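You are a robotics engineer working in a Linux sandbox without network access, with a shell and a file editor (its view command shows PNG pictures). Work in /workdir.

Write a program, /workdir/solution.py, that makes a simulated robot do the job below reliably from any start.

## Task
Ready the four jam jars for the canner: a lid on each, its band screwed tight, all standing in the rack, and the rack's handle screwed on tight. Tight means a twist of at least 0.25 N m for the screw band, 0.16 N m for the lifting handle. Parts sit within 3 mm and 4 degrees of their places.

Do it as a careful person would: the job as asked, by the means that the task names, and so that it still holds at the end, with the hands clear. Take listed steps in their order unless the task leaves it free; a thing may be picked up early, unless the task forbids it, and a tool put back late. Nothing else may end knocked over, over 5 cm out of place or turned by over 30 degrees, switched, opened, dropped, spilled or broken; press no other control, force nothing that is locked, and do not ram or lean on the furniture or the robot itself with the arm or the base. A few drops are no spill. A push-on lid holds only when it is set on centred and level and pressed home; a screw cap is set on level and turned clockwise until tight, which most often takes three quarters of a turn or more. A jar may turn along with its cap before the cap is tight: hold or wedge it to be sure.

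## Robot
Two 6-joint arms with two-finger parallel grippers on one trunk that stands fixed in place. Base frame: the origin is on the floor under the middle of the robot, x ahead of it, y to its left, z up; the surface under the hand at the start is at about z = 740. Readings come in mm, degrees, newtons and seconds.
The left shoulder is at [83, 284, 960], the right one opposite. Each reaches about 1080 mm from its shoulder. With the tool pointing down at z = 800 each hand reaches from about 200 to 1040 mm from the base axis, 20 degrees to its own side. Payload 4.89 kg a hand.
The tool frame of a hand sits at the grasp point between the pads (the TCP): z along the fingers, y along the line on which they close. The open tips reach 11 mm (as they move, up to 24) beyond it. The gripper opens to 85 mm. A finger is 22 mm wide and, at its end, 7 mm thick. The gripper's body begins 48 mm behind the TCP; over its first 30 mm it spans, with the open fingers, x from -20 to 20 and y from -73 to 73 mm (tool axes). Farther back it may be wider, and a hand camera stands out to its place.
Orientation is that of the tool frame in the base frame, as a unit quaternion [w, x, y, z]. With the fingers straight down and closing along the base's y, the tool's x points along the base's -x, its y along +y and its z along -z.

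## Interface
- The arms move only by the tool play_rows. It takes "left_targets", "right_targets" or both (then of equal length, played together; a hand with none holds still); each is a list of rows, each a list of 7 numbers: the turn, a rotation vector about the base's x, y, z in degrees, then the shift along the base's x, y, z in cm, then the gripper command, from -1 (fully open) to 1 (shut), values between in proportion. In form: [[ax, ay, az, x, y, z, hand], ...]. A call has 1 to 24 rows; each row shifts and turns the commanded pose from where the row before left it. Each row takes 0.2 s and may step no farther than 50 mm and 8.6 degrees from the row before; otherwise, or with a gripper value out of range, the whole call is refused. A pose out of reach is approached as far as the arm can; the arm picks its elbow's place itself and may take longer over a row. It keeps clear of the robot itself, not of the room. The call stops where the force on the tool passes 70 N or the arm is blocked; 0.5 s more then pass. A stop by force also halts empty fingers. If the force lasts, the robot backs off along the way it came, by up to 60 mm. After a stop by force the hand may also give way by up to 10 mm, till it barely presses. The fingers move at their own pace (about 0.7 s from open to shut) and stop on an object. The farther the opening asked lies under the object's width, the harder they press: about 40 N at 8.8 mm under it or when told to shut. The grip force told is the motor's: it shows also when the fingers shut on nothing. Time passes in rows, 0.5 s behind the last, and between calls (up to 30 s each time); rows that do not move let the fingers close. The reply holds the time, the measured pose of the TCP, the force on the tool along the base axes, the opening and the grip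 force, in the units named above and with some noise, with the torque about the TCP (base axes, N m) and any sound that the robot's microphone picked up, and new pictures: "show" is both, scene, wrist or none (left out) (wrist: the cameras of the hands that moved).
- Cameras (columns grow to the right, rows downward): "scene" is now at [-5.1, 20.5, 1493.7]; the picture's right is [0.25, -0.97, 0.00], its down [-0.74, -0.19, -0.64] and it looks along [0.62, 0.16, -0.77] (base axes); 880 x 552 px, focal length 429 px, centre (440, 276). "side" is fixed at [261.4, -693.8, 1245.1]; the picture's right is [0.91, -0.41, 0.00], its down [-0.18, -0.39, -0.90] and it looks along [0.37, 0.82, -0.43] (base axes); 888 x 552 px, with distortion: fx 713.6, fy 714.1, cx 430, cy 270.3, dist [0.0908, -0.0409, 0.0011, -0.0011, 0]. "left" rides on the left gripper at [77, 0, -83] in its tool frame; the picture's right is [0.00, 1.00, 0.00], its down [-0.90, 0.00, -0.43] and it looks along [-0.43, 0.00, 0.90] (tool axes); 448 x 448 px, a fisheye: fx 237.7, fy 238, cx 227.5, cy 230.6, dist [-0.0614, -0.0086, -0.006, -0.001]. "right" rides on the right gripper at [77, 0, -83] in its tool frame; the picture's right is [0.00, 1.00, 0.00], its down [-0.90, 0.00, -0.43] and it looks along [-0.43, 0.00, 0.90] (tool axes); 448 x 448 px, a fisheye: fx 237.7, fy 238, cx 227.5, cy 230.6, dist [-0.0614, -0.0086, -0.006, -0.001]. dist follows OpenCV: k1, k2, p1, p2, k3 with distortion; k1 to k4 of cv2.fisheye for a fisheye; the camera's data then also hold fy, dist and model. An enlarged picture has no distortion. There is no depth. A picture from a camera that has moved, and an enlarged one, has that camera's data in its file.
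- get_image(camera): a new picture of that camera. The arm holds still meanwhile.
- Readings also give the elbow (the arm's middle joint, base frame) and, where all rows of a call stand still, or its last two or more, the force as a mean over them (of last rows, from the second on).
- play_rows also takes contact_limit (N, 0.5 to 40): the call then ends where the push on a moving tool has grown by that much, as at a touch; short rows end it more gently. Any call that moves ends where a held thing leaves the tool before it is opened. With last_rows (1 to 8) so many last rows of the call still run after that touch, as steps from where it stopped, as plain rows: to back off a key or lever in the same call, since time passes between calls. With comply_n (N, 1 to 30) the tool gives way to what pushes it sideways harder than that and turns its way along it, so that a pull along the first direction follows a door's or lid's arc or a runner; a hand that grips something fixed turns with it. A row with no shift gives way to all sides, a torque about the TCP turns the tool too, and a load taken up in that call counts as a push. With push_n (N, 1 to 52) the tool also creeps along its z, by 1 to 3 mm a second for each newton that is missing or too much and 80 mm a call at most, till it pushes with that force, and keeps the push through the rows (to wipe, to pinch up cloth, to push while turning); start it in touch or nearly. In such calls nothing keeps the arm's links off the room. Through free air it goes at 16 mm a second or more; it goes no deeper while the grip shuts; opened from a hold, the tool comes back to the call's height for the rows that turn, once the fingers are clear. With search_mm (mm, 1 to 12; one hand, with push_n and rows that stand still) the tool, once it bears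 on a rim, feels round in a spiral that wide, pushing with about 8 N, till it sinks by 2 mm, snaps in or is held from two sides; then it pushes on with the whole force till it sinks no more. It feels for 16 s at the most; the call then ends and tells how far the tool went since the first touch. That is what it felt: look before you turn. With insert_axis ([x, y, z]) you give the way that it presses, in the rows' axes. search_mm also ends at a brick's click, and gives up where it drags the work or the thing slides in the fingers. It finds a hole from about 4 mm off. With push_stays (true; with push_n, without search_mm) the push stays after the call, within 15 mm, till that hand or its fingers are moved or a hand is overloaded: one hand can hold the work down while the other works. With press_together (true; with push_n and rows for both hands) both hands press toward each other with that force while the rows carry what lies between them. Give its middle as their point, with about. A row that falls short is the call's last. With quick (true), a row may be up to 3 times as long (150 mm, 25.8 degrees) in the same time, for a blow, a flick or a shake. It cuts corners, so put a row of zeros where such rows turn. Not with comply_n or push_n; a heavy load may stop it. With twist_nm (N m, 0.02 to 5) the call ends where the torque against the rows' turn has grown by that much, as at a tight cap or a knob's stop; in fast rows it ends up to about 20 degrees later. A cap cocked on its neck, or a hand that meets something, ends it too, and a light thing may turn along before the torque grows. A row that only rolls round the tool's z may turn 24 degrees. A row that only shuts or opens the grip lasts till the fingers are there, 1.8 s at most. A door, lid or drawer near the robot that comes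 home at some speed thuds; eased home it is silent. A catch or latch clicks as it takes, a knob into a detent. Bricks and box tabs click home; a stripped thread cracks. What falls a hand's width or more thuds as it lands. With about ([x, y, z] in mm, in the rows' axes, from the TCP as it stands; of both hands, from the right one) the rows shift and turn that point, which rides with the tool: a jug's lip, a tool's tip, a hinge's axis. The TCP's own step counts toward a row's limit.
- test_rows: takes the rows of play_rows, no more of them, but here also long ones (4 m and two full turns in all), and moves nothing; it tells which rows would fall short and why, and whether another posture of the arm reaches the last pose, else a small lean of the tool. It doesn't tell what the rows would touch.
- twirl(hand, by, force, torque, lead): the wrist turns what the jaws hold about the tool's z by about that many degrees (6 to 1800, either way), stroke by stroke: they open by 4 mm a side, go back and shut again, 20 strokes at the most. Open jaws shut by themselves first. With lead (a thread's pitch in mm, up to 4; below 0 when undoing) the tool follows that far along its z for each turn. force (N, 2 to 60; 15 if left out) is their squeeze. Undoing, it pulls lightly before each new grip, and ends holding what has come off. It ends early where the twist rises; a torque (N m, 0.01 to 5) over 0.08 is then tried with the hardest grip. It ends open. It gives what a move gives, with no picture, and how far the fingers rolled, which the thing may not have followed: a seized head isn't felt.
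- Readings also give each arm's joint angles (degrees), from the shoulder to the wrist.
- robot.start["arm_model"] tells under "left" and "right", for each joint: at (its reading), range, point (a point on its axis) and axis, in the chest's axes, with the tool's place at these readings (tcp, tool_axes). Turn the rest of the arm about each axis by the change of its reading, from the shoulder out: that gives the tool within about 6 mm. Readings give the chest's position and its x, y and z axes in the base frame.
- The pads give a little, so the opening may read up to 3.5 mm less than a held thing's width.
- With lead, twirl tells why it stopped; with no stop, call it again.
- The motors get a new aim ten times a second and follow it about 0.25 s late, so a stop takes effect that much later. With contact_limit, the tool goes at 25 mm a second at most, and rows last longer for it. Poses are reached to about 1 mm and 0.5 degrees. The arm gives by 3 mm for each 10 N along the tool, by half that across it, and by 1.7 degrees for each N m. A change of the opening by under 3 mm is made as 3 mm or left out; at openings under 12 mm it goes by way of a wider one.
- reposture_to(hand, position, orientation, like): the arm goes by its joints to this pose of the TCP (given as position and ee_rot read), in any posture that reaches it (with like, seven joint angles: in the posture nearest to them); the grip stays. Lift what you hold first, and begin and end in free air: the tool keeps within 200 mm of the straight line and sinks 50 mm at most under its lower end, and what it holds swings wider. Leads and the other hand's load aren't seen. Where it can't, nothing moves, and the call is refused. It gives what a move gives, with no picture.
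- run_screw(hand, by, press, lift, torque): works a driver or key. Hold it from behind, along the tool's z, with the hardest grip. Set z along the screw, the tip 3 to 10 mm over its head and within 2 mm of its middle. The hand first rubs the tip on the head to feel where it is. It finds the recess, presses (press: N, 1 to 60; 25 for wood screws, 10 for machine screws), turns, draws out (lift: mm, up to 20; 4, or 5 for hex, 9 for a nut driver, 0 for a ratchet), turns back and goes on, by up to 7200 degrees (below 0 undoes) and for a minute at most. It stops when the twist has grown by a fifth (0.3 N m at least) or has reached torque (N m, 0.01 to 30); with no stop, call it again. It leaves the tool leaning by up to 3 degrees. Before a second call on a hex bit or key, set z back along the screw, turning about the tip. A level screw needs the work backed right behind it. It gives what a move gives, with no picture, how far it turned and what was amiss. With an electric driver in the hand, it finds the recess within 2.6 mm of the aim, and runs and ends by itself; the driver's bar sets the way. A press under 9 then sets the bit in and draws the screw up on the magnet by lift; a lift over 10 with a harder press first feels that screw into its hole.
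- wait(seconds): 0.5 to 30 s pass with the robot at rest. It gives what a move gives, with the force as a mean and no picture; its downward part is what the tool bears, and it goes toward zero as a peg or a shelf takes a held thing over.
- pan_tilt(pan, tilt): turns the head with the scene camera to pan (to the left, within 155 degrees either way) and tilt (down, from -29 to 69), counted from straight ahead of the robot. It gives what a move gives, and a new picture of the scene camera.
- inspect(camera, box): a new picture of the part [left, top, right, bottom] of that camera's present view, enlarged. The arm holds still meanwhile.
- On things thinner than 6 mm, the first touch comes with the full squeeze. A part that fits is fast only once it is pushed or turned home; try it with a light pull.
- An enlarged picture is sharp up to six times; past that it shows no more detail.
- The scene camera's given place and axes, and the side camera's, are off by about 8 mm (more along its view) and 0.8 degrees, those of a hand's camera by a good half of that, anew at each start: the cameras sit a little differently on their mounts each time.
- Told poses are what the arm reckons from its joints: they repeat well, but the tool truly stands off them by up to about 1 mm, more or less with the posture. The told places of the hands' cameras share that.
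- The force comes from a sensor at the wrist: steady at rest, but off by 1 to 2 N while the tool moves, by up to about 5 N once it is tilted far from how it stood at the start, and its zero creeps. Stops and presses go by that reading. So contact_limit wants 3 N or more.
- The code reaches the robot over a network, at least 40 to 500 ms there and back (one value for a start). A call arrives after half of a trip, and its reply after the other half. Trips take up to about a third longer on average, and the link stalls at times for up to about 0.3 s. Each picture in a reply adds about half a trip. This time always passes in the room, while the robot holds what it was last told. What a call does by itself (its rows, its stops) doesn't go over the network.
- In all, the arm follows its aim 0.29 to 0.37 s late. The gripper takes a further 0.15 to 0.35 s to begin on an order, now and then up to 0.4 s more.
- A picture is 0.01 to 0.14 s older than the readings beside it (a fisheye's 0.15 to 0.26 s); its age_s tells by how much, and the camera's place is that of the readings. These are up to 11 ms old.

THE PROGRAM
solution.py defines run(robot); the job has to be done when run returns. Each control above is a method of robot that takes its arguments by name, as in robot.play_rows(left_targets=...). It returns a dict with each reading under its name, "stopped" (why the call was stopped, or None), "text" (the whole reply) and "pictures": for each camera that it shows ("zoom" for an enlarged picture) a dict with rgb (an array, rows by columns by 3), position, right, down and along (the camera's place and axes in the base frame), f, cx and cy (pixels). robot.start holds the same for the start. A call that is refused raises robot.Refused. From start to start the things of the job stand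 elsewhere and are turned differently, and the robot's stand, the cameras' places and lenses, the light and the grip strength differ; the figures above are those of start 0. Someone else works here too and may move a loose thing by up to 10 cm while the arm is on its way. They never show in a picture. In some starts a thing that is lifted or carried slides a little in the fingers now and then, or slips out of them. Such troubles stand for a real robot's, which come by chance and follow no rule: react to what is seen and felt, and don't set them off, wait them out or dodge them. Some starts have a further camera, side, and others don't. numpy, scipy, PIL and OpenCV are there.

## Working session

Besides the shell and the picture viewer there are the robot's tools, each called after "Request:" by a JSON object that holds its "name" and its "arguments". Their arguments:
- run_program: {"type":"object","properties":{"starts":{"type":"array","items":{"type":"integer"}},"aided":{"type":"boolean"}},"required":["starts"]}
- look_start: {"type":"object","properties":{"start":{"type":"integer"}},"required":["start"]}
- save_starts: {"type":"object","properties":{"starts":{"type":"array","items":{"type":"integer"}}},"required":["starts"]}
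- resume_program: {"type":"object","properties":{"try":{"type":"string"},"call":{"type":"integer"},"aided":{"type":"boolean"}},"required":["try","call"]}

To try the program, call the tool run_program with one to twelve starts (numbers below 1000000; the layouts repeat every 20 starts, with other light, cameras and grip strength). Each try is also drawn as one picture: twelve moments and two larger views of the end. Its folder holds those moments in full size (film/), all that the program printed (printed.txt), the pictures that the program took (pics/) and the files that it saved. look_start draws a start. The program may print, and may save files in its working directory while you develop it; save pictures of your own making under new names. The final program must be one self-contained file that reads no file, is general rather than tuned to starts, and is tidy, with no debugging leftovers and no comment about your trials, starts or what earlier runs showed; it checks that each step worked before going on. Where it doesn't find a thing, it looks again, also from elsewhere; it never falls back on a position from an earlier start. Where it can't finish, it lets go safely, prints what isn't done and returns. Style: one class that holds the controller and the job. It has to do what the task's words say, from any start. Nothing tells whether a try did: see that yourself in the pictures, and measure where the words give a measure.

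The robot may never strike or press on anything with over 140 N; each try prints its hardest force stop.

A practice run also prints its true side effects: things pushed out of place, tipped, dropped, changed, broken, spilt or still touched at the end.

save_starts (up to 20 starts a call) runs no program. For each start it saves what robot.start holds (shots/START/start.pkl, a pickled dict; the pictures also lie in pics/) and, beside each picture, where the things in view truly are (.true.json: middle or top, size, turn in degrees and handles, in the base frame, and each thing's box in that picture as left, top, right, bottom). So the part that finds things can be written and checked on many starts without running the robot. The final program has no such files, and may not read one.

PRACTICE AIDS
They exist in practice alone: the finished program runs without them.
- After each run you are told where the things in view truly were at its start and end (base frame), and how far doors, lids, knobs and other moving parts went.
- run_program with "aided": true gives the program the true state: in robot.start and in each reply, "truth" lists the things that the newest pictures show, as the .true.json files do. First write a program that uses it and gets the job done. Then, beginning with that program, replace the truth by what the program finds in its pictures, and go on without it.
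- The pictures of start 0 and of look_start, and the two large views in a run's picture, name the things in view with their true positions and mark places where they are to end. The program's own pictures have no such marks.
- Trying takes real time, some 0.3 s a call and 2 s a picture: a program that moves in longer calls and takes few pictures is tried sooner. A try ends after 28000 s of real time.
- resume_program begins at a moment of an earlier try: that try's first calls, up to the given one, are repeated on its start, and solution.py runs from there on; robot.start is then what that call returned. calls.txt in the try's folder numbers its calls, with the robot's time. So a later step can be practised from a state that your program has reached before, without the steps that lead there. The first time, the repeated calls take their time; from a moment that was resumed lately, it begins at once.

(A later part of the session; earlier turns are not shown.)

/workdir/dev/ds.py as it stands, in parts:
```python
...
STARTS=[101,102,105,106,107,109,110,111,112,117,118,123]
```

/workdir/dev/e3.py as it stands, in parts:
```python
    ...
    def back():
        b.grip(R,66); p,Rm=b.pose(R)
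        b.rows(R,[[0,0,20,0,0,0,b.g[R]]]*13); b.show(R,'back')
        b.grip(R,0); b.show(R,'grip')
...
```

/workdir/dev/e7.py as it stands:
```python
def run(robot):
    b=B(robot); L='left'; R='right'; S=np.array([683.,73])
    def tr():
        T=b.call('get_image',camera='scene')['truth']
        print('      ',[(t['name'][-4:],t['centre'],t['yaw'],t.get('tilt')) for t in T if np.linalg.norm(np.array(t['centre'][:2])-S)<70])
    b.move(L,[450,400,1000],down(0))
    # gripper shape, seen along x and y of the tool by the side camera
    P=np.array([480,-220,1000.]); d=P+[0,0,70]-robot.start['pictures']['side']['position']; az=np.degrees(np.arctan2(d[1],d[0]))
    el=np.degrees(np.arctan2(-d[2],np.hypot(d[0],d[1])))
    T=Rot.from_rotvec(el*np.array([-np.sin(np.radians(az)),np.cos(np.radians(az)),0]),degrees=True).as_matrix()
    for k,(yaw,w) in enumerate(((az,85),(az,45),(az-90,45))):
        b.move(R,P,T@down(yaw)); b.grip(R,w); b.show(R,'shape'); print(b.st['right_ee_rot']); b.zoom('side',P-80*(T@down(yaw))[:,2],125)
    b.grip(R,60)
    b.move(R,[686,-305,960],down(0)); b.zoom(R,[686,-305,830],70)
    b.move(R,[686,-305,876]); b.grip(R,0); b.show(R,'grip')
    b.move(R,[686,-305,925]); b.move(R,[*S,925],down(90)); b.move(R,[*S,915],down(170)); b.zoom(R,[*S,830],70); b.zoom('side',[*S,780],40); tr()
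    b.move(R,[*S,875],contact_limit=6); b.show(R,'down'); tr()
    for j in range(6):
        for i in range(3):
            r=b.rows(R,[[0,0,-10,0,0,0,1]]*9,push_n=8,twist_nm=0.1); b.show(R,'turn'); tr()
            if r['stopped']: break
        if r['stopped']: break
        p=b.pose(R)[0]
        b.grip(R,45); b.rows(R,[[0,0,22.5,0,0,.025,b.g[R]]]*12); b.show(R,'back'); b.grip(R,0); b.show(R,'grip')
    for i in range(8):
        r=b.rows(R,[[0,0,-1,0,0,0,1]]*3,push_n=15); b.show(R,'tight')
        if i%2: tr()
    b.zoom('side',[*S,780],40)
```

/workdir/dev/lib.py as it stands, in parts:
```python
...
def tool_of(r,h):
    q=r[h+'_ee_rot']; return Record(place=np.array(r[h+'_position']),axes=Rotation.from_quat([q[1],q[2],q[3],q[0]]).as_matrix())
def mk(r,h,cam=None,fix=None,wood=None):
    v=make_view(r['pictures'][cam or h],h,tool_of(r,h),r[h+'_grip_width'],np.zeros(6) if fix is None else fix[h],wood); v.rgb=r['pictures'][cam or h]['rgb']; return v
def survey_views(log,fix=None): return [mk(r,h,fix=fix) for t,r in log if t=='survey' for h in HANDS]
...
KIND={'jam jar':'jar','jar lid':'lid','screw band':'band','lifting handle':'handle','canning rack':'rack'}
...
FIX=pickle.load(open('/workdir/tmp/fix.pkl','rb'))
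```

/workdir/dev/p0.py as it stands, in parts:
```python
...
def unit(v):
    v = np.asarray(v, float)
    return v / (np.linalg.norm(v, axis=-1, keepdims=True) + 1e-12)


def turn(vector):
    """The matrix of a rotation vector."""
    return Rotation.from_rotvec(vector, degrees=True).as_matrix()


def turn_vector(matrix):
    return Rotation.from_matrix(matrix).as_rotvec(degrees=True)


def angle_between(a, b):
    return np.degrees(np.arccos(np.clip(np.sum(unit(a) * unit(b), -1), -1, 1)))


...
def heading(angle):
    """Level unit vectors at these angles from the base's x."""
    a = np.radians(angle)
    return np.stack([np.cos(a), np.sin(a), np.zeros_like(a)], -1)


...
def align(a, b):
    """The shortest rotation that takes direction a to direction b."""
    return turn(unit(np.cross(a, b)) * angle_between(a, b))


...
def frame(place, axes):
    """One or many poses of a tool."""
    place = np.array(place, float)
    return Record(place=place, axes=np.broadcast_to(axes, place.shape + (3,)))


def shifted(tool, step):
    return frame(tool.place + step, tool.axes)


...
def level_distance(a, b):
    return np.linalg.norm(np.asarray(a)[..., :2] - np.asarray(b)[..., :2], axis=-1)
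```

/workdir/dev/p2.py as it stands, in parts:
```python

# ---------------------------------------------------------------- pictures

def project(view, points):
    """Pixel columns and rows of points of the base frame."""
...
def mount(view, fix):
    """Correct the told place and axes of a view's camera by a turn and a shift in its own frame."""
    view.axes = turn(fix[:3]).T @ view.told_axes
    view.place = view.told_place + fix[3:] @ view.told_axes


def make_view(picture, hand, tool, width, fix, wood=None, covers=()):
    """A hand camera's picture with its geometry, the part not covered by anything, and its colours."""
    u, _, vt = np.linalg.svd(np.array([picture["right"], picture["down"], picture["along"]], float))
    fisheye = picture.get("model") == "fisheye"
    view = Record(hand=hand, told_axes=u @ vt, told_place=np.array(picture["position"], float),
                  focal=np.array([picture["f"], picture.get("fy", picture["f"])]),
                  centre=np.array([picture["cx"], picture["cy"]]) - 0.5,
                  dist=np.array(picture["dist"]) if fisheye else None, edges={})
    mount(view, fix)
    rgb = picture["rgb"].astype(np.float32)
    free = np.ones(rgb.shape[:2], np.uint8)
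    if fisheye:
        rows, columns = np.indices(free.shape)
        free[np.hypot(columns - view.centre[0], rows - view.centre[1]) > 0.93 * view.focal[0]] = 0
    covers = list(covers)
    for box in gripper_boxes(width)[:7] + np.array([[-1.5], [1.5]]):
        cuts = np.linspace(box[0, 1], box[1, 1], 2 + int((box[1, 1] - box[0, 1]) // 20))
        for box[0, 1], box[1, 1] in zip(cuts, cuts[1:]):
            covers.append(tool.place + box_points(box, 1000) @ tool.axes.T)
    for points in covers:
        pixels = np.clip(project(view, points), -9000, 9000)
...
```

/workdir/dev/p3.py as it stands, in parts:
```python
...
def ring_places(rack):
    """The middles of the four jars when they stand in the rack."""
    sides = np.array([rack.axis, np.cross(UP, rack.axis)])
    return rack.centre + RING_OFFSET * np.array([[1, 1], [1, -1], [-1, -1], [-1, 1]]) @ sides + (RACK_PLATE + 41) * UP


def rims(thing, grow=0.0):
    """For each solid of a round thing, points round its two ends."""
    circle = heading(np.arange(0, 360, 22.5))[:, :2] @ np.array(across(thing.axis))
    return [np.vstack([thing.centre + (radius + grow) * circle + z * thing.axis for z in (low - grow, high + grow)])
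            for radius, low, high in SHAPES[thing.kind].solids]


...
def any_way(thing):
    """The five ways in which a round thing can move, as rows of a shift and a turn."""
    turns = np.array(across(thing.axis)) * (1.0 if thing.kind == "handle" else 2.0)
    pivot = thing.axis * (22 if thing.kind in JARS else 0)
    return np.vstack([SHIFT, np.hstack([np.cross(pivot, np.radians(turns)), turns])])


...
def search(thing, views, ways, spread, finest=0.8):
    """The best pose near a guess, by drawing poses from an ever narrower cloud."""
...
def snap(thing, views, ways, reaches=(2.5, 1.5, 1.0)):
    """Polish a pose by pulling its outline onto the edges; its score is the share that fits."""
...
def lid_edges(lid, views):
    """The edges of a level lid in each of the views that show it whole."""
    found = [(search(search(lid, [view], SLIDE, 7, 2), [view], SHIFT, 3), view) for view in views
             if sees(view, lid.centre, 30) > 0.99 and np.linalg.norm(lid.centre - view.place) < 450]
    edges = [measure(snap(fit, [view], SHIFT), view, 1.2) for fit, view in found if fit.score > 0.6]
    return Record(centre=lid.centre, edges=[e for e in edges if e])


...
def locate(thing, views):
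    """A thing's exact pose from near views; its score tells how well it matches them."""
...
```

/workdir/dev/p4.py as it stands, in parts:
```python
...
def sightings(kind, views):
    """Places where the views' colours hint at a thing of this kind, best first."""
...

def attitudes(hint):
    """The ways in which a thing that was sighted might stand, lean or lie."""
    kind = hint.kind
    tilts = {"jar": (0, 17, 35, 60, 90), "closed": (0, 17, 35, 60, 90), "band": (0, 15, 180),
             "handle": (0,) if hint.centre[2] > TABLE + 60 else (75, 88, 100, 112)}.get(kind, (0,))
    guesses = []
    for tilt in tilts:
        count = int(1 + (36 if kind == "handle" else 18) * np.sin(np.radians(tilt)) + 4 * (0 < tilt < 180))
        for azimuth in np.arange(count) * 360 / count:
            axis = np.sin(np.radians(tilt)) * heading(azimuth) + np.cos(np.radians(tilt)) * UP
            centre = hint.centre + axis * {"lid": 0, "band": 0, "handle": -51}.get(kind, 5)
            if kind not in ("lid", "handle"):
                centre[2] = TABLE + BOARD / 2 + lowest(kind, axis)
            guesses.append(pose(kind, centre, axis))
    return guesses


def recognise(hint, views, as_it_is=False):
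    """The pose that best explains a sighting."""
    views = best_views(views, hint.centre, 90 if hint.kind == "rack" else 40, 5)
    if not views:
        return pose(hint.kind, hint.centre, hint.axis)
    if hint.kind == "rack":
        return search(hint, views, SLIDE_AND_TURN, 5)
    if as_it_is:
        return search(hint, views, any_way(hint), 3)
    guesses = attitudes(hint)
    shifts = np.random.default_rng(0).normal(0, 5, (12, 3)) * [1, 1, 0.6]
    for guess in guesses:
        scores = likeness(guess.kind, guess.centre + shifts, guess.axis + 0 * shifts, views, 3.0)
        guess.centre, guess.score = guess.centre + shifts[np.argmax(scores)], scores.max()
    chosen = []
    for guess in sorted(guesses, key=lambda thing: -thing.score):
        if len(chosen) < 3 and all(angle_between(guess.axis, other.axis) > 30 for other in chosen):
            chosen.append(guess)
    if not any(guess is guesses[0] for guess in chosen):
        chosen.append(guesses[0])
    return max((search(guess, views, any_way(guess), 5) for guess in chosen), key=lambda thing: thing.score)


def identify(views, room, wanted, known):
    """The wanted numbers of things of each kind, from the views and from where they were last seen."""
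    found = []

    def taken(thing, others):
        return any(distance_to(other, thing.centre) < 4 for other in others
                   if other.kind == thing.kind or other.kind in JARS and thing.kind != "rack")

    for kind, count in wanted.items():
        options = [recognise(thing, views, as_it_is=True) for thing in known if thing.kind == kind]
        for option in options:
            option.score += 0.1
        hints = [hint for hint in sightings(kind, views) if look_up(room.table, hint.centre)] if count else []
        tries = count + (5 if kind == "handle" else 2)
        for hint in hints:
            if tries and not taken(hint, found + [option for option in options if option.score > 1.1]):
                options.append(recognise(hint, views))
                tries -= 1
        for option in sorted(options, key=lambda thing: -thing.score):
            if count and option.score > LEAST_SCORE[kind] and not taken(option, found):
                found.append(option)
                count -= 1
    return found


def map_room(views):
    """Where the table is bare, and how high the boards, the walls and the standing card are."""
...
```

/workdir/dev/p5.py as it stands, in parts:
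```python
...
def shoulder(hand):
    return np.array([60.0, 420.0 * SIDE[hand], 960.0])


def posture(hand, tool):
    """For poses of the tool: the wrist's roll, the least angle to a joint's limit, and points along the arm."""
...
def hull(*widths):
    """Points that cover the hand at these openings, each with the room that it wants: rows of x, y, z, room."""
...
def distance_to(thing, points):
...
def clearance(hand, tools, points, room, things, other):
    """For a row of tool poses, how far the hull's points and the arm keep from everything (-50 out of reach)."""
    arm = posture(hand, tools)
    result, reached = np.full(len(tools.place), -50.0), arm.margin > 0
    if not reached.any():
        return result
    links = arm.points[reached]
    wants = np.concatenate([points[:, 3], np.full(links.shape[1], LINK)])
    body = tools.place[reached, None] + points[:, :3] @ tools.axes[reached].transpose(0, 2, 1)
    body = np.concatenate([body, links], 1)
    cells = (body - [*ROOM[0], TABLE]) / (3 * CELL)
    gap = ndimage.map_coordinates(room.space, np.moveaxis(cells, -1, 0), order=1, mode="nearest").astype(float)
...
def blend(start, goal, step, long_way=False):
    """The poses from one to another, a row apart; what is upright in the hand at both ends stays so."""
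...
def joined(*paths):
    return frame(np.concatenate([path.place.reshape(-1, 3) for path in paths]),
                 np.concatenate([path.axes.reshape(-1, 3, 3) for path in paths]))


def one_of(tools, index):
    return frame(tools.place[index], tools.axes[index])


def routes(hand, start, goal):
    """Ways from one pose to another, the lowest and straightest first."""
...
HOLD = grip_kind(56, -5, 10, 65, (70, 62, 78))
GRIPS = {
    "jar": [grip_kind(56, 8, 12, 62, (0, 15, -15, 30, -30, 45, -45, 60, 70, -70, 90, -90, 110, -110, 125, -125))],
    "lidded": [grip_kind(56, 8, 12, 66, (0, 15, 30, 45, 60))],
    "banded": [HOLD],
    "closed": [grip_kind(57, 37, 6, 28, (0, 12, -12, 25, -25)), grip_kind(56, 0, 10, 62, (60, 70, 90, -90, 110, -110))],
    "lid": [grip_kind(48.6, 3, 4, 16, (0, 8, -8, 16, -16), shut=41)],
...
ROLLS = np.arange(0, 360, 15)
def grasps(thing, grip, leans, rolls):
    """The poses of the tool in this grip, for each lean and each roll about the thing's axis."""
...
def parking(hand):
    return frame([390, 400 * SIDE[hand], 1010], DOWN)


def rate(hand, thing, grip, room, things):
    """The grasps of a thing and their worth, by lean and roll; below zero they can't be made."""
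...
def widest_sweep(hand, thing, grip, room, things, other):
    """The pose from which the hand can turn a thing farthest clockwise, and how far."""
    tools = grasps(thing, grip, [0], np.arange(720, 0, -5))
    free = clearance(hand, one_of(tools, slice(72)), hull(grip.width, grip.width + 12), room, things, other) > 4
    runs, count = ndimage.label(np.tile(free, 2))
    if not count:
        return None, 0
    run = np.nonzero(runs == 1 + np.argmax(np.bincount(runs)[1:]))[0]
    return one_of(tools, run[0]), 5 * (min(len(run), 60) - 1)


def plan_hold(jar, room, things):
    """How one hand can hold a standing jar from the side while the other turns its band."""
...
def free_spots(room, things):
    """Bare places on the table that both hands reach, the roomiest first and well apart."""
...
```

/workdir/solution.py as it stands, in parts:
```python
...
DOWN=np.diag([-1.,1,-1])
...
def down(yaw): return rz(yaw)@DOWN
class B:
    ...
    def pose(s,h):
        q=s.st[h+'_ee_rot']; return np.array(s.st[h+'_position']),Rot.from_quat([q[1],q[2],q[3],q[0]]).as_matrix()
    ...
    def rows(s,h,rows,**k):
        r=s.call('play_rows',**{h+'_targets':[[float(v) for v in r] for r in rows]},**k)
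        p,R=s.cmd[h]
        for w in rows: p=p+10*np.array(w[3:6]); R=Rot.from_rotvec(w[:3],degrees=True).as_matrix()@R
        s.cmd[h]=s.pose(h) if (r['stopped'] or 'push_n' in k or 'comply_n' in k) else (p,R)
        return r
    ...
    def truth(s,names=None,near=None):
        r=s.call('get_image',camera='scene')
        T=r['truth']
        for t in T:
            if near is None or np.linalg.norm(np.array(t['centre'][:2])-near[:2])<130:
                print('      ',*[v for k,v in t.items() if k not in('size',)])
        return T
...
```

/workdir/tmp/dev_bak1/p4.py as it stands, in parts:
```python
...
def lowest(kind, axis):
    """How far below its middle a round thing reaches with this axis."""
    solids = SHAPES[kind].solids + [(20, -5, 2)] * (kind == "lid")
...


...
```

```bash
cd /workdir
sed -i 's/result, reached = np.full(len(tools.place), -50.0), arm.margin > 0/result, reached = np.full(len(tools.place), -50.0), arm.margin > -4/' dev/p5.py
python3 - <<'E'
def sub(f,a,b):
    s=open(f).read(); assert s.count(a)==1,(f,a,s.count(a)); open(f,'w').write(s.replace(a,b))
sub('dev/p5.py','''    runs, count = ndimage.label(np.tile(free, 2))
''','''    runs, count = ndimage.label(np.tile(free, 2) & (posture(hand, tools).margin > 0))
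''')
sub('dev/p4.py','''def attitudes(hint):''','''def lids_on_posts(views):
    """Roughly where the lids lie on their posts, for cameras that are not calibrated yet."""
    lids = []
    for hint in sightings("lid", views):
        if hint.centre[2] > TABLE + 20 and hint.score > 0.4:
            lids.append(hint)
    return lids[:4]


def attitudes(hint):''')
E
cat > dev/p6.py <<'E'

# ---------------------------------------------------------------- the controller and the job

SURVEYS = [{"left": [(540, 430, 1030), (760, 470, 1080)], "right": [(540, -170, 1030), (760, -130, 1080)]},
           {"left": [(400, 330, 1000), (660, 200, 1020)], "right": [(400, -130, 1000), (640, -400, 1020)]}]
LEAST_MATCH = dict(rack=0.6, closed=0.6, banded=0.6, lidded=0.7, jar=0.65, lid=0.9, band=0.8, handle=0.5)
THREADS = {"band": Record(pitch=4.0, depth=6.0, push=10, snug=0.13, tight=0.52),
           "handle": Record(pitch=1.25, depth=3.5, push=8, snug=0.09, tight=0.34)}
NAMES = dict(jar="a jar has no lid", lidded="a jar has no band", banded="a band is not tight")


class Canner:
    """Drives the two arms through the job. A step that goes wrong raises RuntimeError."""

    def __init__(self, robot):
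        self.robot = robot
        self.readings = dict(robot.start)
        self.opening = dict.fromkeys(HANDS, 85.0)
        self.load = dict.fromkeys(HANDS)
        self.fix = dict.fromkeys(HANDS, np.zeros(6))
        self.wood = dict.fromkeys(HANDS)
        self.room = Record(floor=np.full((1, 1), TABLE + BOARD), space=np.full((1, 1, 1), 999.0))
        self.calibrated = self.handle_tight = False
        self.wanted = dict(rack=1, closed=0, banded=0, lidded=0, jar=4, lid=4, band=4, handle=1)
        self.things, self.posts, self.blocked = [], [], []
        self.station = None

    # ------------------------------------------------------------ moving

    def call(self, control, **arguments):
        reply = getattr(self.robot, control)(**arguments)
        self.readings.update(reply)
        return reply

    def tool(self, hand, readings=None):
        readings = readings or self.readings
        w, x, y, z = readings[hand + "_ee_rot"]
        return frame(readings[hand + "_position"], Rotation.from_quat([x, y, z, w]).as_matrix())

    def width(self, hand):
        return self.readings[hand + "_grip_width"]

    def play(self, hand, moves, **options):
        """Play moves of a turn and a shift each. True if a limit among the options ended them."""
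        fingers = 1 - 2 * self.opening[hand] / 85
        rows = [[*map(float, move[:3]), *(float(mm) / 10 for mm in move[3:]), fingers] for move in moves]
        for first in range(0, len(rows), 24):
            stopped = self.call("play_rows", **{hand + "_targets": rows[first:first + 24]}, **options)["stopped"]
            load = self.load[hand]
            if load and self.width(hand) < load.grip.width - 5:
                self.load[hand] = None
                raise RuntimeError(f"the {load.kind} slipped out of the {hand} hand")
            if stopped and not ("contact_limit" in options or "twist_nm" in options):
                raise RuntimeError(stopped)
            if stopped:
                return True
        return False

    def follow(self, hand, path, rest=0, **options):
        turns = Rotation.from_matrix(path.axes[1:] @ path.axes[:-1].transpose(0, 2, 1)).as_rotvec(degrees=True)
        moves = np.hstack([turns, np.diff(path.place, axis=0)])
        return self.play(hand, np.vstack([moves, np.zeros((rest, 6))]), **options)

    def line(self, hand, goal, step, **options):
        start = self.tool(hand)
        return self.follow(hand, joined(start, blend(start, goal, step)), **options)

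    def settle(self, hand, goal):
        """Take out what is left between the tool and its goal, in free air."""
        for _ in range(2):
            tool = self.tool(hand)
            if (np.linalg.norm(goal.place - tool.place) > 0.45
                    or np.linalg.norm(turn_vector(goal.axes @ tool.axes.T)) > 0.35):
                self.line(hand, goal, 8)

    def roll(self, hand, angle):
        """Turn the tool on the spot, counterclockwise as seen from above."""
        count = int(1 + abs(angle) / 22)
        move = [*(-self.tool(hand).axes[:, 2] * angle / count), 0, 0, 0]
        self.play(hand, [move] * count + [np.zeros(6)] * 2)

    def grip(self, hand, opening):
        self.opening[hand] = min(opening, 85.0)
        self.play(hand, np.zeros((1, 6)))

    def obstacles(self, *without):
        return [thing for thing in self.things + self.posts if not any(thing is other for other in without)]

    def gaps(self, hand, tools):
        """The clearance of the hand, its load and its arm at these poses."""
        load = self.load[hand]
        points = hull(self.width(hand)) if load else hull(self.width(hand), self.opening[hand])
        if load:
            points = np.vstack([np.pad(np.vstack(rims(load)), ((0, 0), (0, 1)), constant_values=3), points])
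        return clearance(hand, tools, points, self.room, self.obstacles(), self.tool(OTHER[hand]))

    def travel(self, hand, goal):
        """Go to a pose by the first route that keeps well clear of everything."""
        best, best_slack = None, -12
        for path in routes(hand, self.tool(hand), goal):
            arm = posture(hand, path)
            if arm.margin.min() < -4 or np.abs(np.diff(arm.roll, prepend=arm.roll[0])).max() > 45:
                continue
            gaps = self.gaps(hand, path)
            run = np.cumsum(np.linalg.norm(np.diff(path.place, axis=0, prepend=path.place[:1]), axis=1))
            need = np.minimum(22, np.minimum(gaps[0] + 0.3 * np.maximum(run - 50, 0),
                                             gaps[-1] + 0.3 * np.maximum(run[-1] - run - 50, 0)))
            slack = (gaps - need).min() if gaps.min() > min(2, gaps[0] - 1, gaps[-1] - 1) else -99
            if slack > best_slack:
                best, best_slack = path, slack
            if slack > -1.5:
                break
        if best is None:
            raise RuntimeError(f"the {hand} hand has no free way")
        if len(best.place) > 1:
            self.follow(hand, best, rest=2)
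        if np.linalg.norm(self.tool(hand).place - goal.place) > 6:
            raise RuntimeError(f"the {hand} hand fell short")

    def hover(self, hand, tool):
        """Go to this pose, or to the nearest one above it or towards the arm that is free."""
        inward = unit((shoulder(hand) - tool.place) * [1, 1, 0])
        steps = np.array([pull * inward + lift * UP for pull in (0, 25, 50, 90, 140, -30, -70) for lift in (0, 30, 70, 130)])
        tools = shifted(tool, steps[np.argsort(np.linalg.norm(steps, axis=1))])
        free = (self.gaps(hand, tools) > 12) & (posture(hand, tools).margin > 0)
        if not free.any():
            raise RuntimeError(f"the {hand} hand has no room to look")
        self.travel(hand, one_of(tools, np.argmax(free)))

    def park(self, hand):
        if np.linalg.norm(self.tool(hand).place - parking(hand).place) > 10:
            self.travel(hand, parking(hand))

    # ------------------------------------------------------------ looking

    def all(self, *kinds):
        return [thing for thing in self.things if thing.kind in kinds]

    def carried(self, hand):
        """The pose of the hand's load in the base frame."""
        tool, load = self.tool(hand), self.load[hand]
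        return pose(load.kind, tool.place + tool.axes @ load.centre, tool.axes @ load.axis)

    def picture(self, hand):
        picture = self.call("get_image", camera=hand)["pictures"][hand]
        return make_view(picture, hand, self.tool(hand), self.width(hand), self.fix[hand])

    def zoom(self, hand, thing, behind=()):
        """An enlarged picture of a thing; where it lies behind the other things given is left out."""
        then, now = self.tool(hand, self.robot.start), self.tool(hand)
        lens = camera(self.robot.start["pictures"][hand], self.fix[hand])
        if thing.kind == "rack":
            points = thing.centre + 1.45 * RACK_HALF * heading(np.arange(0, 360, 20))
        else:
            points = np.vstack(rims(thing, 14))
        pixels = project(lens, then.place + (points - now.place) @ now.axes @ then.axes.T)
        middle, half = (pixels.max(0) + pixels.min(0)) / 2, np.ptp(pixels, axis=0).max() / 2
        box = np.clip([middle - half, middle + half], 0, lens.size).astype(int)
        if np.diff(box, axis=0).min() < 30:
            raise RuntimeError(f"the {thing.kind} is out of sight")
        picture = self.call("inspect", camera=hand, box=box.ravel().tolist())["pictures"]["zoom"]
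        return make_view(picture, hand, self.tool(hand), self.width(hand), self.fix[hand], self.wood[hand],
                         [points for other in behind for points in rims(other, 2)])

    def look(self, hand, thing):
        """Bring a thing's pose up to date from where the hand stands; a tilted one takes two views."""
        behind = [self.carried(hand)] if self.load[hand] else []
        if thing.kind == "rack":
            behind += [other for other in self.all(*JARS, "handle") if level_distance(other.centre, thing.centre) < 130]
        views = [self.zoom(hand, thing, behind)]
        found = locate(thing, views)
        if np.linalg.norm(found.centre - thing.centre) > 6 or found.score < LEAST_MATCH[thing.kind]:
            found = max(found, locate(recognise(thing, views, as_it_is=9), views), key=lambda fit: fit.score)
        if found.kind != "rack" and angle_between(found.axis, UP) > 0.1 and not self.load[hand]:
            tool = self.tool(hand)
            asides = shifted(tool, np.outer([50, -50], tool.axes[:, 1]))
            gaps = self.gaps(hand, asides)
            if gaps.max() > 12:
                self.travel(hand, one_of(asides, np.argmax(gaps)))
                found = locate(found, views + [self.zoom(hand, found)])
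        if found.score < LEAST_MATCH[thing.kind]:
            raise RuntimeError(f"the {thing.kind} is not where it was")
        thing.centre, thing.axis = found.centre, found.axis

    def look_at_load(self, hand):
        """See whether the load has slid or swung between the fingers."""
        tool, load, expected = self.tool(hand), self.load[hand], self.carried(hand)
        views, (x, y, z) = [self.zoom(hand, expected)], tool.axes.T
        swing = y * (0.6 if load.kind == "handle" else 1.5)
        pivot = load.grip.height * expected.axis
        ways = np.array([[*x, 0, 0, 0], [*z, 0, 0, 0], [*np.cross(pivot, np.radians(swing)), *swing]])
        found = search(expected, views, ways, 3, 0.5)
        if found.score < 0.7 * LEAST_MATCH[load.kind]:
            raise RuntimeError(f"the {load.kind} sits badly in the {hand} hand")
        found = snap(found, views, ways, (1.5, 1.0, 0.7))
        if np.linalg.norm(found.centre - expected.centre) > 1.2 or angle_between(found.axis, expected.axis) * 1.0 > 1.7 * np.linalg.norm(swing):
            load.centre, load.axis = (found.centre - tool.place) @ tool.axes, found.axis @ tool.axes

    def turn_and_look(self, hand, place, take):
        """What the function takes at three rolls of the hand over a place."""
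        outward = np.degrees(np.arctan2(*(place - shoulder(hand))[1::-1])) + 10 * SIDE[hand]
        way = 1 if posture(hand, self.tool(hand)).roll * SIDE[hand] < 0 else -1
        self.hover(hand, frame(place, down(outward - 115 * way)))
        taken = [take()]
        for _ in range(2):
            self.roll(hand, 115 * way)
            taken.append(take())
        return taken

    def calibrate(self, hand, views):
        """Find how a hand's camera truly sits on its mount by rolling it over the lids."""
        lids = lids_on_posts(views)
        if not lids:
            raise RuntimeError("no lid is in sight")
        self.park(OTHER[hand])
        nearest = min(lids, key=lambda lid: level_distance(lid.centre, shoulder(hand)))
        wide, close = zip(*self.turn_and_look(hand, nearest.centre + 225 * UP,
                                              lambda: (self.picture(hand), self.zoom(hand, nearest, grow=24))))
        close += tuple(self.turn_and_look(hand, nearest.centre + 140 * UP, lambda: self.zoom(hand, nearest, grow=24)))
        groups = [lid_edges(nearest, close)] + [lid_edges(lid, wide) for lid in lids]
        if len(groups[0].edges) < 4:
            raise RuntimeError("the lid is not where it was")
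        self.fix[hand] = calibrate(groups)

    def take_stock(self):
        """Look over the whole table and find every thing of the job."""
        views, known = [], self.things
        for survey in SURVEYS:
            for hand in HANDS:
                self.park(OTHER[hand])
                self.opening[hand] = 85.0
                for place in survey[hand]:
                    views += self.turn_and_look(hand, np.array(place, float), lambda: self.picture(hand))
                self.wood[hand] = np.median([view.wood for view in views if view.hand == hand], 0)
            if not self.calibrated:
                self.room = map_room(views)
                for hand in ("right", "left"):
                    self.calibrate(hand, views)
                for view in views:
                    mount(view, self.fix[view.hand])
                self.room, self.calibrated = map_room(views), True
            self.things = identify(views, self.room, self.wanted, known)
            if not self.missing():
                break
        for whole, parts in (("banded", ("lidded", "band")), ("lidded", ("jar", "lid"))):
            if whole in self.missing():
                self.recount([whole], parts)
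                self.things = identify(views, self.room, self.wanted, self.things)
        self.posts = self.posts or [pose("post", [*lid.centre[:2], TABLE + 26]) for lid in self.all("lid")
                                    if lid.centre[2] > TABLE + 20]

    def missing(self):
        return [kind for kind, count in self.wanted.items() if len(self.all(kind)) < count]

    def recount(self, old, new):
        for kind in old:
            self.wanted[kind] -= 1
        for kind in new:
            self.wanted[kind] += 1

    # ------------------------------------------------------------ picking and placing

    def plan(self, thing, goals, support=None, hands=HANDS):
        """The best hand and grasp with which the thing can be picked up and put on one of the goals."""
        plans = []
        for hand in hands:
            now = self.tool(hand)
            for grip in GRIPS[thing.kind]:
                tools, worth = rate(hand, thing, grip, self.room, self.obstacles(thing, support))
                if worth.max() < 0:
                    continue
                worth -= 0.012 * np.abs(posture(hand, tools).roll - posture(hand, now).roll).reshape(worth.shape)
                for tried in self.blocked:
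                    same = (level_distance(tools.place, tried.place) < 25) & (np.abs(tools.axes[..., 1] @ tried.axes[:, 1]) > 0.8)
                    worth -= 8 * same.reshape(worth.shape)
                puts = np.max([rate(hand, goal, grip, self.room, self.obstacles(thing, support))[1] for goal in goals], (0, 2))
                total = np.where((worth > 0) & (puts[:, None] > 0), worth + 0.5 * puts[:, None], -1)
                index = np.argmax(total)
                if total.max() > 0:
                    plans.append(Record(thing=thing, hand=hand, grip=grip, lean=grip.leans[index // len(ROLLS)],
                                        tool=one_of(tools, index),
                                        worth=total.max() - 0.004 * level_distance(thing.centre, shoulder(hand))))
        return max(plans, key=lambda plan: plan.worth, default=None)

    def close_on(self, hand, grip, tool):
        """Feel the way in with open fingers and shut them on a thing of the grip's width."""
        self.opening[hand] = grip.width + 14
        before = shifted(tool, -grip.back * tool.axes[:, 2])
        self.travel(hand, before)
        self.settle(hand, before)
        if self.line(hand, tool, 5, contact_limit=6) and np.linalg.norm(self.tool(hand).place - tool.place) > 2:
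            self.blocked.append(tool)
            raise RuntimeError(f"the {hand} hand met something on its way in")
        self.settle(hand, tool)
        self.shut(hand, grip)

    def shut(self, hand, grip):
        self.grip(hand, grip.shut)
        if not -3.5 < self.width(hand) - grip.width < 2.5:
            raise RuntimeError(f"the {hand} hand closed to {self.width(hand)} mm, not {grip.width}")

    def back_out(self, hand, grip):
        """Open the fingers and draw them out from round the thing."""
        self.load[hand] = None
        self.grip(hand, grip.width + 12)
        tool = self.tool(hand)
        self.line(hand, shifted(tool, -grip.back * tool.axes[:, 2]), 14)

    def view_point(self, hand, grip, tool):
        self.hover(hand, shifted(tool, -(grip.back + 65) * tool.axes[:, 2]))

    def fetch(self, things, goals, support=None):
        """Pick up one of the things so that it can go on a goal; the hand that has it, or None."""
        plans = [self.plan(thing, goals, support) for thing in things]
        plan = max(filter(None, plans), key=lambda plan: plan.worth, default=None)
        if not plan:
            return None
        hand, thing = plan.hand, plan.thing
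        self.park(OTHER[hand])
        self.opening[hand] = 85.0
        for _ in range(3):
            self.view_point(hand, plan.grip, plan.tool)
            self.look(hand, thing)
            seen_from, plan = plan.tool, self.plan(thing, goals, support, [hand])
            if not plan:
                return None
            if (np.linalg.norm(plan.tool.place - seen_from.place) < 15
                    and np.linalg.norm(turn_vector(plan.tool.axes @ seen_from.axes.T)) < 50):
                break
        self.close_on(hand, plan.grip, plan.tool)
        tool = self.tool(hand)
        self.things = [other for other in self.things if other is not thing]
        self.load[hand] = pose(thing.kind, (thing.centre - tool.place) @ tool.axes * [1, 0, 1],
                               thing.axis @ tool.axes * [1, 0, 1])
        self.load[hand].grip = Record(**{**vars(plan.grip), "leans": np.array([plan.lean])})
        self.line(hand, shifted(tool, 35 * UP), 9)
        return hand

    def aim(self, hand, goals, support=None):
        """The goal that the load can best be put on, and the tool's pose there."""
        options = []
        for goal in goals:
            tools, worth = rate(hand, goal, self.load[hand].grip, self.room, self.obstacles(support))
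            worth = worth[0] - 0.012 * np.abs(posture(hand, tools).roll - posture(hand, self.tool(hand)).roll)
            options.append((worth.max(), goal, one_of(tools, np.argmax(worth))))
        worth, goal, tool = max(options, key=lambda option: option[0])
        if worth < 0:
            raise RuntimeError(f"there is no room to put the {goal.kind} down")
        return goal, tool

    def lower(self, hand, goal, tool, above, past):
        """Lower the load onto its goal until it touches; how far above the goal that was."""
        load = self.load[hand]
        axes = align(tool.axes @ load.axis, goal.axis) @ tool.axes
        seat = frame(goal.centre - axes @ load.centre, axes)
        self.travel(hand, shifted(seat, above * UP))
        self.settle(hand, shifted(seat, above * UP))
        self.line(hand, shifted(seat, -past * UP), 2.5, contact_limit=7 if load.kind in JARS else 4)
        return self.tool(hand).place[2] - seat.place[2]

    def leave(self, hand, goal):
        """Let go of the load at its goal and see how it has come to rest."""
        grip = self.load[hand].grip
        self.things.append(goal)
        self.back_out(hand, grip)
        self.opening[hand] = 85.0
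        self.hover(hand, shifted(self.tool(hand), -65 * self.tool(hand).axes[:, 2]))
        self.look(hand, goal)

    def put_down(self, hand, goals):
        """Put the load on the table at one of the goals."""
        goal, tool = self.aim(hand, goals)
        if goal.kind in ("handle", "lid", "band"):
            self.hover(hand, shifted(tool, 40 * UP))
            self.look_at_load(hand)
        self.lower(hand, goal, tool, 25, 12)
        self.leave(hand, goal)

    def resting_places(self, kind, without=None, lying=False):
        """Poses for a thing on free spots of the table, away from the station."""
        spots = free_spots(self.room, self.obstacles(without))
        if self.station is not None:
            spots.sort(key=lambda spot: -min(level_distance(spot, self.station), 170))
        axes = heading(np.arange(0, 360, 90)) if lying else [UP]
        return [pose(kind, spot + lowest(kind, axis) * UP, axis) for spot in spots[:1 if lying else 3] for axis in axes]

    def set_aside(self, things):
        """Move one of the things to a free spot, where it is easier to take: upright if that can be done."""
        for lying in (False, True):
            for thing in things:
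                goals = self.resting_places(thing.kind, thing, lying)
                hand = goals and (not lying or thing.kind in JARS + ("handle",)) and self.fetch([thing], goals)
                if hand:
                    return self.put_down(hand, goals)
        raise RuntimeError(f"no {things[0].kind} can be reached")

    def bring(self, things, support, goals):
        """Fetch one of the things and hold it over its goal on the support, which is looked at anew.

        Gives the hand, the goal and the tool's pose there; None if a thing had to be set aside first.
        """
        hand = self.fetch(things, goals(), support)
        if not hand:
            return self.set_aside(things)
        goal, tool = self.aim(hand, goals(), support)
        lift = 110 if support.kind == "rack" else 45
        self.hover(hand, shifted(tool, lift * UP - 48 * unit(tool.axes[:, 0] * [1, 1, 0])))
        self.look(hand, support)
        if angle_between(support.axis, UP) > 5 and support.kind != "rack":
            raise RuntimeError("the jar does not stand upright")
        self.look_at_load(hand)
        return hand, min(goals(), key=lambda other: level_distance(other.centre, goal.centre)), tool

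    # ------------------------------------------------------------ screwing

    def twist(self, hand):
        return self.readings[hand + "_moment"][2]

    def screw(self, hand, part, grip, start, sweep):
        """Turn what the hand grips clockwise, stroke by stroke, until it is tight; it ends let go."""
        thread, turned, snug = THREADS[part.kind], 0.0, False
        while turned < 360 * thread.depth / thread.pitch + 900:
            zero, twist, first = self.twist(hand), 0.0, posture(hand, self.tool(hand)).roll
            left = sweep
            while left > 2 and twist < thread.tight:
                about = ((part.centre - self.tool(hand).place) * [1, 1, 0]).tolist()
                if snug:
                    self.play(hand, [[0, 0, -1, 0, 0, 0]] * (4 if twist < 0.5 * thread.tight else 2),
                              push_n=thread.push, about=about)
                else:
                    count = int(1 + left / 8)
                    snug = self.play(hand, [[0, 0, -left / count, 0, 0, 0]] * count, push_n=thread.push,
                                     twist_nm=thread.snug, about=about)
                twist = self.twist(hand) - zero
                left = sweep - abs(posture(hand, self.tool(hand)).roll - first)
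            self.load[hand] = None
            if twist >= thread.tight:
                return self.back_out(hand, grip)
            turned, snug = turned + sweep - left, snug and twist > 0.5 * thread.snug
            self.grip(hand, grip.width + 12)
            self.roll(hand, sweep - left)
            self.settle(hand, shifted(start, -min(turned / 360 * thread.pitch, thread.depth) * UP))
            self.shut(hand, grip)
        raise RuntimeError(f"the {part.kind} does not get tight")

    def take_to_screw(self, hand, part, support):
        """Look at a part that sits on its thread, take it where the stroke is widest, and screw it tight."""
        grip = GRIPS[part.kind][0]

        def stroke():
            upright = pose(part.kind, part.centre)
            start, sweep = widest_sweep(hand, upright, grip, self.room, self.obstacles(part, support), self.tool(OTHER[hand]))
            if sweep < 40:
                raise RuntimeError(f"there is no room to turn the {part.kind}")
            return start, sweep

        self.opening[hand] = 85.0
        self.view_point(hand, grip, stroke()[0])
        self.look(hand, part)
        start, sweep = stroke()
        self.close_on(hand, grip, start)
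        self.screw(hand, part, grip, start, sweep)

    # ------------------------------------------------------------ the steps of the job

    def to_station(self, jars):
        """Stand one of the jars where both hands can work on it."""
        others = self.obstacles(*jars) if len(jars) == 1 else self.obstacles()
        spots = ([] if self.station is None else [self.station]) + free_spots(self.room, others)
        goals = (pose(jars[0].kind, spot + 41 * UP) for spot in spots
                 if all(level_distance(spot, other.centre) > 100 for other in others))
        goal = next((goal for goal in goals if plan_hold(goal, self.room, others)), None)
        if not goal:
            raise RuntimeError("there is no room to work on a jar")
        self.station = goal.centre - 41 * UP
        hand = self.fetch(jars, [goal])
        if hand:
            self.put_down(hand, [goal])
        else:
            self.set_aside(jars)

    def put_on(self, jar, kind, height, becomes):
        """Set a lid or a band on the jar."""
        parts = self.all(kind)
        parts = [part for part in parts if np.linalg.norm(part.centre - jar.centre - height * UP) < 35] or parts
        brought = self.bring(parts, jar, lambda: [pose(kind, jar.centre + height * UP)])
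        if not brought:
            return
        hand, goal, tool = brought
        self.lower(hand, goal, tool, 12 if kind == "lid" else 18, 2)
        self.leave(hand, goal)
        offset = goal.centre - jar.centre - height * UP
        if np.hypot(*offset[:2]) < 2.5 and abs(offset[2]) < 3.5 and angle_between(goal.axis, UP) < 5:
            self.things = [thing for thing in self.things if thing is not goal]
            self.recount([jar.kind, kind], [becomes])
            jar.kind = becomes

    def tighten(self, jar):
        """One hand holds the jar from the side while the other screws its band down."""
        hold = plan_hold(jar, self.room, self.obstacles(jar))
        if not hold:
            return self.to_station([jar])
        holder, worker = hold.hand, OTHER[hold.hand]
        self.park(worker)
        self.opening[holder] = 85.0
        self.view_point(holder, HOLD, hold.tool)
        self.look(holder, jar)
        self.close_on(holder, HOLD, one_of(grasps(pose("jar", jar.centre), HOLD, [hold.lean], [hold.roll]), 0))
        band = pose("band", jar.centre + BAND_REST * UP)
        self.take_to_screw(worker, band, jar)
        self.opening[worker] = 85.0
        self.hover(worker, shifted(self.tool(worker), 65 * UP))
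        band.centre[2] = jar.centre[2] + BAND_SEAT
        self.look(worker, band)
        self.back_out(holder, HOLD)
        if band.centre[2] > jar.centre[2] + BAND_SEAT + 3 or angle_between(band.axis, UP) > 4:
            raise RuntimeError("the band is stuck before its seat")
        self.recount(["banded"], ["closed"])
        jar.kind = "closed"
        jar.centre[:2] = band.centre[:2]

    def racked(self, jar):
        return angle_between(jar.axis, UP) < 12 and any(
            np.linalg.norm(ring_places(rack) - jar.centre, axis=1).min() < 12 for rack in self.all("rack"))

    def to_rack(self, jars, rack):
        def goals():
            return [pose("closed", place) for place in ring_places(rack)
                    if not any(self.racked(jar) and level_distance(jar.centre, place) < 30 for jar in self.all("closed"))]

        brought = self.bring(jars, rack, goals)
        if brought:
            hand, goal, tool = brought
            if self.lower(hand, goal, tool, 36, 6) > 10:
                raise RuntimeError("the jar does not go into its ring")
            self.leave(hand, goal)

    def fit_handle(self, handle, rack):
        """Set the handle on the rack's stud and screw it tight."""
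        def goals():
            return [pose("handle", rack.centre + HANDLE_REST * UP)]

        grip = GRIPS["handle"][0]
        if angle_between(handle.axis, UP) > 12:
            return self.set_aside([handle])
        if level_distance(handle.centre, rack.centre) < 15:
            hand = min(HANDS, key=lambda hand: level_distance(rack.centre, shoulder(hand)))
            self.park(OTHER[hand])
            self.take_to_screw(hand, handle, rack)
        else:
            brought = self.bring([handle], rack, goals)
            if not brought:
                return
            hand, handle, _ = brought
            start, sweep = widest_sweep(hand, handle, grip, self.room, self.obstacles(), self.tool(OTHER[hand]))
            if self.lower(hand, handle, start, 20, 3) > 4:
                self.play(hand, np.zeros((2, 6)), push_n=8, search_mm=4)
            if self.carried(hand).centre[2] > handle.centre[2] + 4:
                raise RuntimeError("the handle does not go onto the stud")
            self.things.append(handle)
            self.screw(hand, handle, grip, start, sweep)
        self.opening[hand] = 85.0
        self.hover(hand, shifted(self.tool(hand), 65 * UP))
        handle.centre[2] = rack.centre[2] + HANDLE_SEAT
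        self.look(hand, handle)
        if np.linalg.norm(handle.centre - rack.centre - HANDLE_SEAT * UP) > 4:
            raise RuntimeError("the handle is not on its seat")
        self.handle_tight = True

    def step(self):
        """Do the next thing that the job needs; False when nothing is left that can be done."""
        rack, handles = next(iter(self.all("rack")), None), self.all("handle")
        on_rack = [thing for thing in self.all("jar", "handle", "band", "lid") if rack
                   and min(distance_to(rack, points).min() for points in rims(thing)) < 6
                   and not (thing.kind == "handle" and level_distance(thing.centre, rack.centre) < 15
                            and angle_between(thing.axis, UP) < 12)]
        loose = [jar for jar in self.all("closed") if not self.racked(jar)]
        ready = [jar for jar in self.all("jar") if self.station is not None
                 and level_distance(jar.centre, self.station) < 25 and angle_between(jar.axis, UP) < 10]
        if on_rack:
            self.set_aside(on_rack)
        elif loose and rack:
            self.to_rack(loose, rack)
        elif self.all("banded"):
            self.tighten(self.all("banded")[0])
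        elif self.all("lidded") and self.all("band"):
            self.put_on(self.all("lidded")[0], "band", BAND_REST, "banded")
        elif ready and self.all("lid"):
            self.put_on(ready[0], "lid", LID_SEAT, "lidded")
        elif self.all("jar") and self.all("lid"):
            self.to_station(self.all("jar"))
        elif handles and rack and not self.handle_tight:
            self.fit_handle(handles[0], rack)
        else:
            return False
        return True

    def let_go(self, hand):
        """Put down or release whatever the hand has, and draw it back."""
        load, tool = self.load[hand], self.tool(hand)
        if load:
            self.line(hand, shifted(tool, 30 * UP), 9)
            lying = abs(load.grip.leans[0]) > 80 or load.grip.leans[0] < -50
            self.put_down(hand, self.resting_places(load.kind, lying=lying))
        elif tool.place[2] < TABLE + 170:
            self.grip(hand, max(self.opening[hand], self.width(hand) + 12))
            self.line(hand, shifted(tool, -60 * tool.axes[:, 2]), 10, contact_limit=15)

    def clear_hands(self):
        for action in (self.let_go, self.park):
            for hand in sorted(HANDS, key=lambda hand: self.tool(hand).axes[2, 2]):
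                action(hand)

    def undone(self):
        notes = [NAMES[kind] for kind in NAMES for _ in range(self.wanted[kind])]
        count = sum(self.racked(jar) for jar in self.all("closed"))
        notes += [f"only {count} of the jars stand closed in the rack"] * (count < 4)
        return notes + ["the handle is not screwed on"] * (not self.handle_tight)

    def work(self):
        """Work step by step; after a trouble, free the hands, look the table over and go on."""
        steps = 0
        for attempt in range(12):
            try:
                if attempt:
                    self.clear_hands()
                self.take_stock()
                while steps < 70 and self.step():
                    steps += 1
                if steps >= 70 or not self.undone() or self.missing():
                    break
            except (RuntimeError, self.robot.Refused) as trouble:
                print("Trouble:", trouble)
        try:
            self.clear_hands()
        except (RuntimeError, self.robot.Refused) as trouble:
            print("Trouble:", trouble)
        print("Not done: " + "; ".join(self.undone()) if self.undone() else "The jars are ready for the canner.")


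def run(robot):
    Canner(robot).work()
E
python3 - <<'E'
def sub(f,a,b):
    s=open(f).read(); assert s.count(a)==1,(f,a,s.count(a)); open(f,'w').write(s.replace(a,b))
sub('dev/p2.py','''def make_view(picture, hand, tool, width, fix, wood=None, covers=()):
    """A hand camera's picture with its geometry, the part not covered by anything, and its colours."""
    u, _, vt = np.linalg.svd(np.array([picture["right"], picture["down"], picture["along"]], float))
    fisheye = picture.get("model") == "fisheye"
    view = Record(hand=hand, told_axes=u @ vt, told_place=np.array(picture["position"], float),
                  focal=np.array([picture["f"], picture.get("fy", picture["f"])]),
                  centre=np.array([picture["cx"], picture["cy"]]) - 0.5,
                  dist=np.array(picture["dist"]) if fisheye else None, edges={})
    mount(view, fix)
    rgb = picture["rgb"].astype(np.float32)
    free = np.ones(rgb.shape[:2], np.uint8)
    if fisheye:
''','''def camera(picture, fix):
    """The geometry of a picture."""
    u, _, vt = np.linalg.svd(np.array([picture["right"], picture["down"], picture["along"]], float))
    view = Record(told_axes=u @ vt, told_place=np.array(picture["position"], float), size=picture["rgb"].shape[1::-1],
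                  focal=np.array([picture["f"], picture.get("fy", picture["f"])]),
                  centre=np.array([picture["cx"], picture["cy"]]) - 0.5,
                  dist=np.array(picture["dist"]) if picture.get("model") == "fisheye" else None)
    mount(view, fix)
    return view


def make_view(picture, hand, tool, width, fix, wood=None, covers=()):
    """A hand camera's picture with its geometry, the part not covered by anything, and its colours."""
    view = camera(picture, fix)
    view.hand, view.edges = hand, {}
    rgb = picture["rgb"].astype(np.float32)
    free = np.ones(rgb.shape[:2], np.uint8)
    if view.dist is not None:
''')
sub('dev/p4.py','''def recognise(hint, views, as_it_is=False):''','''def recognise(hint, views, as_it_is=0):''')
sub('dev/p4.py','''any_way(hint), 3)''','''any_way(hint), as_it_is)''')
sub('dev/p4.py','''as_it_is=True''','''as_it_is=3''')
sub('dev/p6.py','''def zoom(self, hand, thing, behind=()):''','''def zoom(self, hand, thing, behind=(), grow=14):''')
sub('dev/p6.py','''rims(thing, 14)''','''rims(thing, grow)''')
E
cat > dev/t2.py <<'E'
# offline planning check on true layouts, with a kinematic fake robot
exec(open('/workdir/dev/lib.py').read())
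exec(compile(open('/workdir/dev/p6.py').read(),'p6.py','exec'))
W=pickle.load(open('/workdir/tmp/world.pkl','rb')); RES=pickle.load(open('/workdir/tmp/res.pkl','rb'))
class Fake:
    Refused=KeyboardInterrupt
    def __init__(s):
        s.t={'left':frame([600,374,1083],DOWN),'right':frame([537,-160,1088],DOWN)}; s.w=dict.fromkeys(HANDS,85.); s.clock=0; s.start=s.read(); s.m=0
    def read(s):
        r={'stopped':None}
        for h in HANDS:
            q=Rotation.from_matrix(s.t[h].axes).as_quat(); r[h+'_ee_rot']=[q[3],*q[:3]]; r[h+'_position']=s.t[h].place; r[h+'_grip_width']=s.w[h]; r[h+'_moment']=[0,0,0]
        return r
    def play_rows(s,**k):
        h='left' if 'left_targets' in k else 'right'; rows=np.array(k[h+'_targets'])
        for r in rows:
            assert np.linalg.norm(r[3:6])<=5 and (np.linalg.norm(r[:3])<=8.6 or not r[3:6].any())
            s.t[h]=frame(s.t[h].place+10*r[3:6],turn(r[:3])@s.t[h].axes)
            if posture(h,s.t[h]).margin<-4: print('   LIMIT',h,s.t[h].place,posture(h,s.t[h]).margin)
            s.clock+=max(.2,np.linalg.norm(r[3:6])*10/25*('contact_limit' in k))
        s.clock+=.8
        if not s.c.load[h]: s.w[h]=(1-rows[-1,6])*42.5
        return s.read()
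class C(Canner):
    def look(s,h,t): pass
    def look_at_load(s,h): pass
    def shut(s,h,g): s.opening[h]=g.shut; s.robot.w[h]=g.width; s.readings.update(s.robot.read())
    def screw(s,h,p,g,st,sw): print('sweep',sw,end=' '); s.back_out(h,g)
    def lower(s,h,goal,tool,a,p):
        r=Canner.lower(s,h,goal,tool,a,0); return 0
    def close_on(s,h,g,t):
        print('[%s w%d tilt%d]'%(h[0],g.width,angle_between(t.axes[:,2],-UP)),end=' '); Canner.close_on(s,h,g,t)
    def set_aside(s,t): print('ASIDE',t[0].kind,end=' '); return Canner.set_aside(s,t)
for st in [int(a) for a in sys.argv[1:]] or STARTS:
    log,T=load(st); room=map_room(survey_views(log,FIX[st])); f=Fake(); c=C(f); f.c=c; c.room=room; t0=time.time()
    th=[]
    for x in sorted(RES[st],key=lambda x:-x.score):
        if not any(o.kind==x.kind and level_distance(o.centre,x.centre)<30 for o in th):
            t=min((t for t in T if KIND.get(t['name'])==x.kind),key=lambda t:level_distance(x.centre,t['centre']))
            if x.kind!='rack':
                x.centre=np.array(t['centre'])
                if t['tilt']<2: x.axis=UP
            th.append(x)
    for t in T:
        if t['name']=='jar lid' and not any(o.kind=='lid' and level_distance(o.centre,t['centre'])<30 for o in th): th.append(pose('lid',t['centre']))
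    c.things=th; c.posts=[pose('post',l.centre) for l in c.all('lid')]
    print('START',st,len(th))
    try:
        n=0
        while c.step() and n<40: n+=1; print('|',end=' ')
        c.clear_hands()
    except RuntimeError as e:
        import traceback; print('FAIL',e,[ (x.name,x.lineno) for x in traceback.extract_tb(e.__traceback__)])
    print('\n  ',c.undone(),'station',c.station,'sim %.0f cpu %.0f'%(f.clock,time.time()-t0))
E
timeout 550 python3 dev/t2.py 101 102 105
```

```text
START 101 14
[l w56 tilt14] | [r w48 tilt0] | [r w57 tilt0] | FAIL there is no room to work on a jar [('<module>', 50), ('step', 585), ('tighten', 502), ('to_station', 474)]

   ['a jar has no lid', 'a jar has no lid', 'a jar has no lid', 'a band is not tight', 'only 0 of the jars stand closed in the rack', 'the handle is not screwed on'] station [ 792. -106.  740.] sim 69 cpu 12
START 102 14
FAIL there is no room to work on a jar [('<module>', 50), ('step', 591), ('to_station', 474)]

   ['a jar has no lid', 'a jar has no lid', 'a jar has no lid', 'a jar has no lid', 'only 0 of the jars stand closed in the rack', 'the handle is not screwed on'] station None sim 0 cpu 4
START 105 14
FAIL there is no room to work on a jar [('<module>', 50), ('step', 591), ('to_station', 474)]

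   ['a jar has no lid', 'a jar has no lid', 'a jar has no lid', 'a jar has no lid', 'only 0 of the jars stand closed in the rack', 'the handle is not screwed on'] station None sim 0 cpu 4
```

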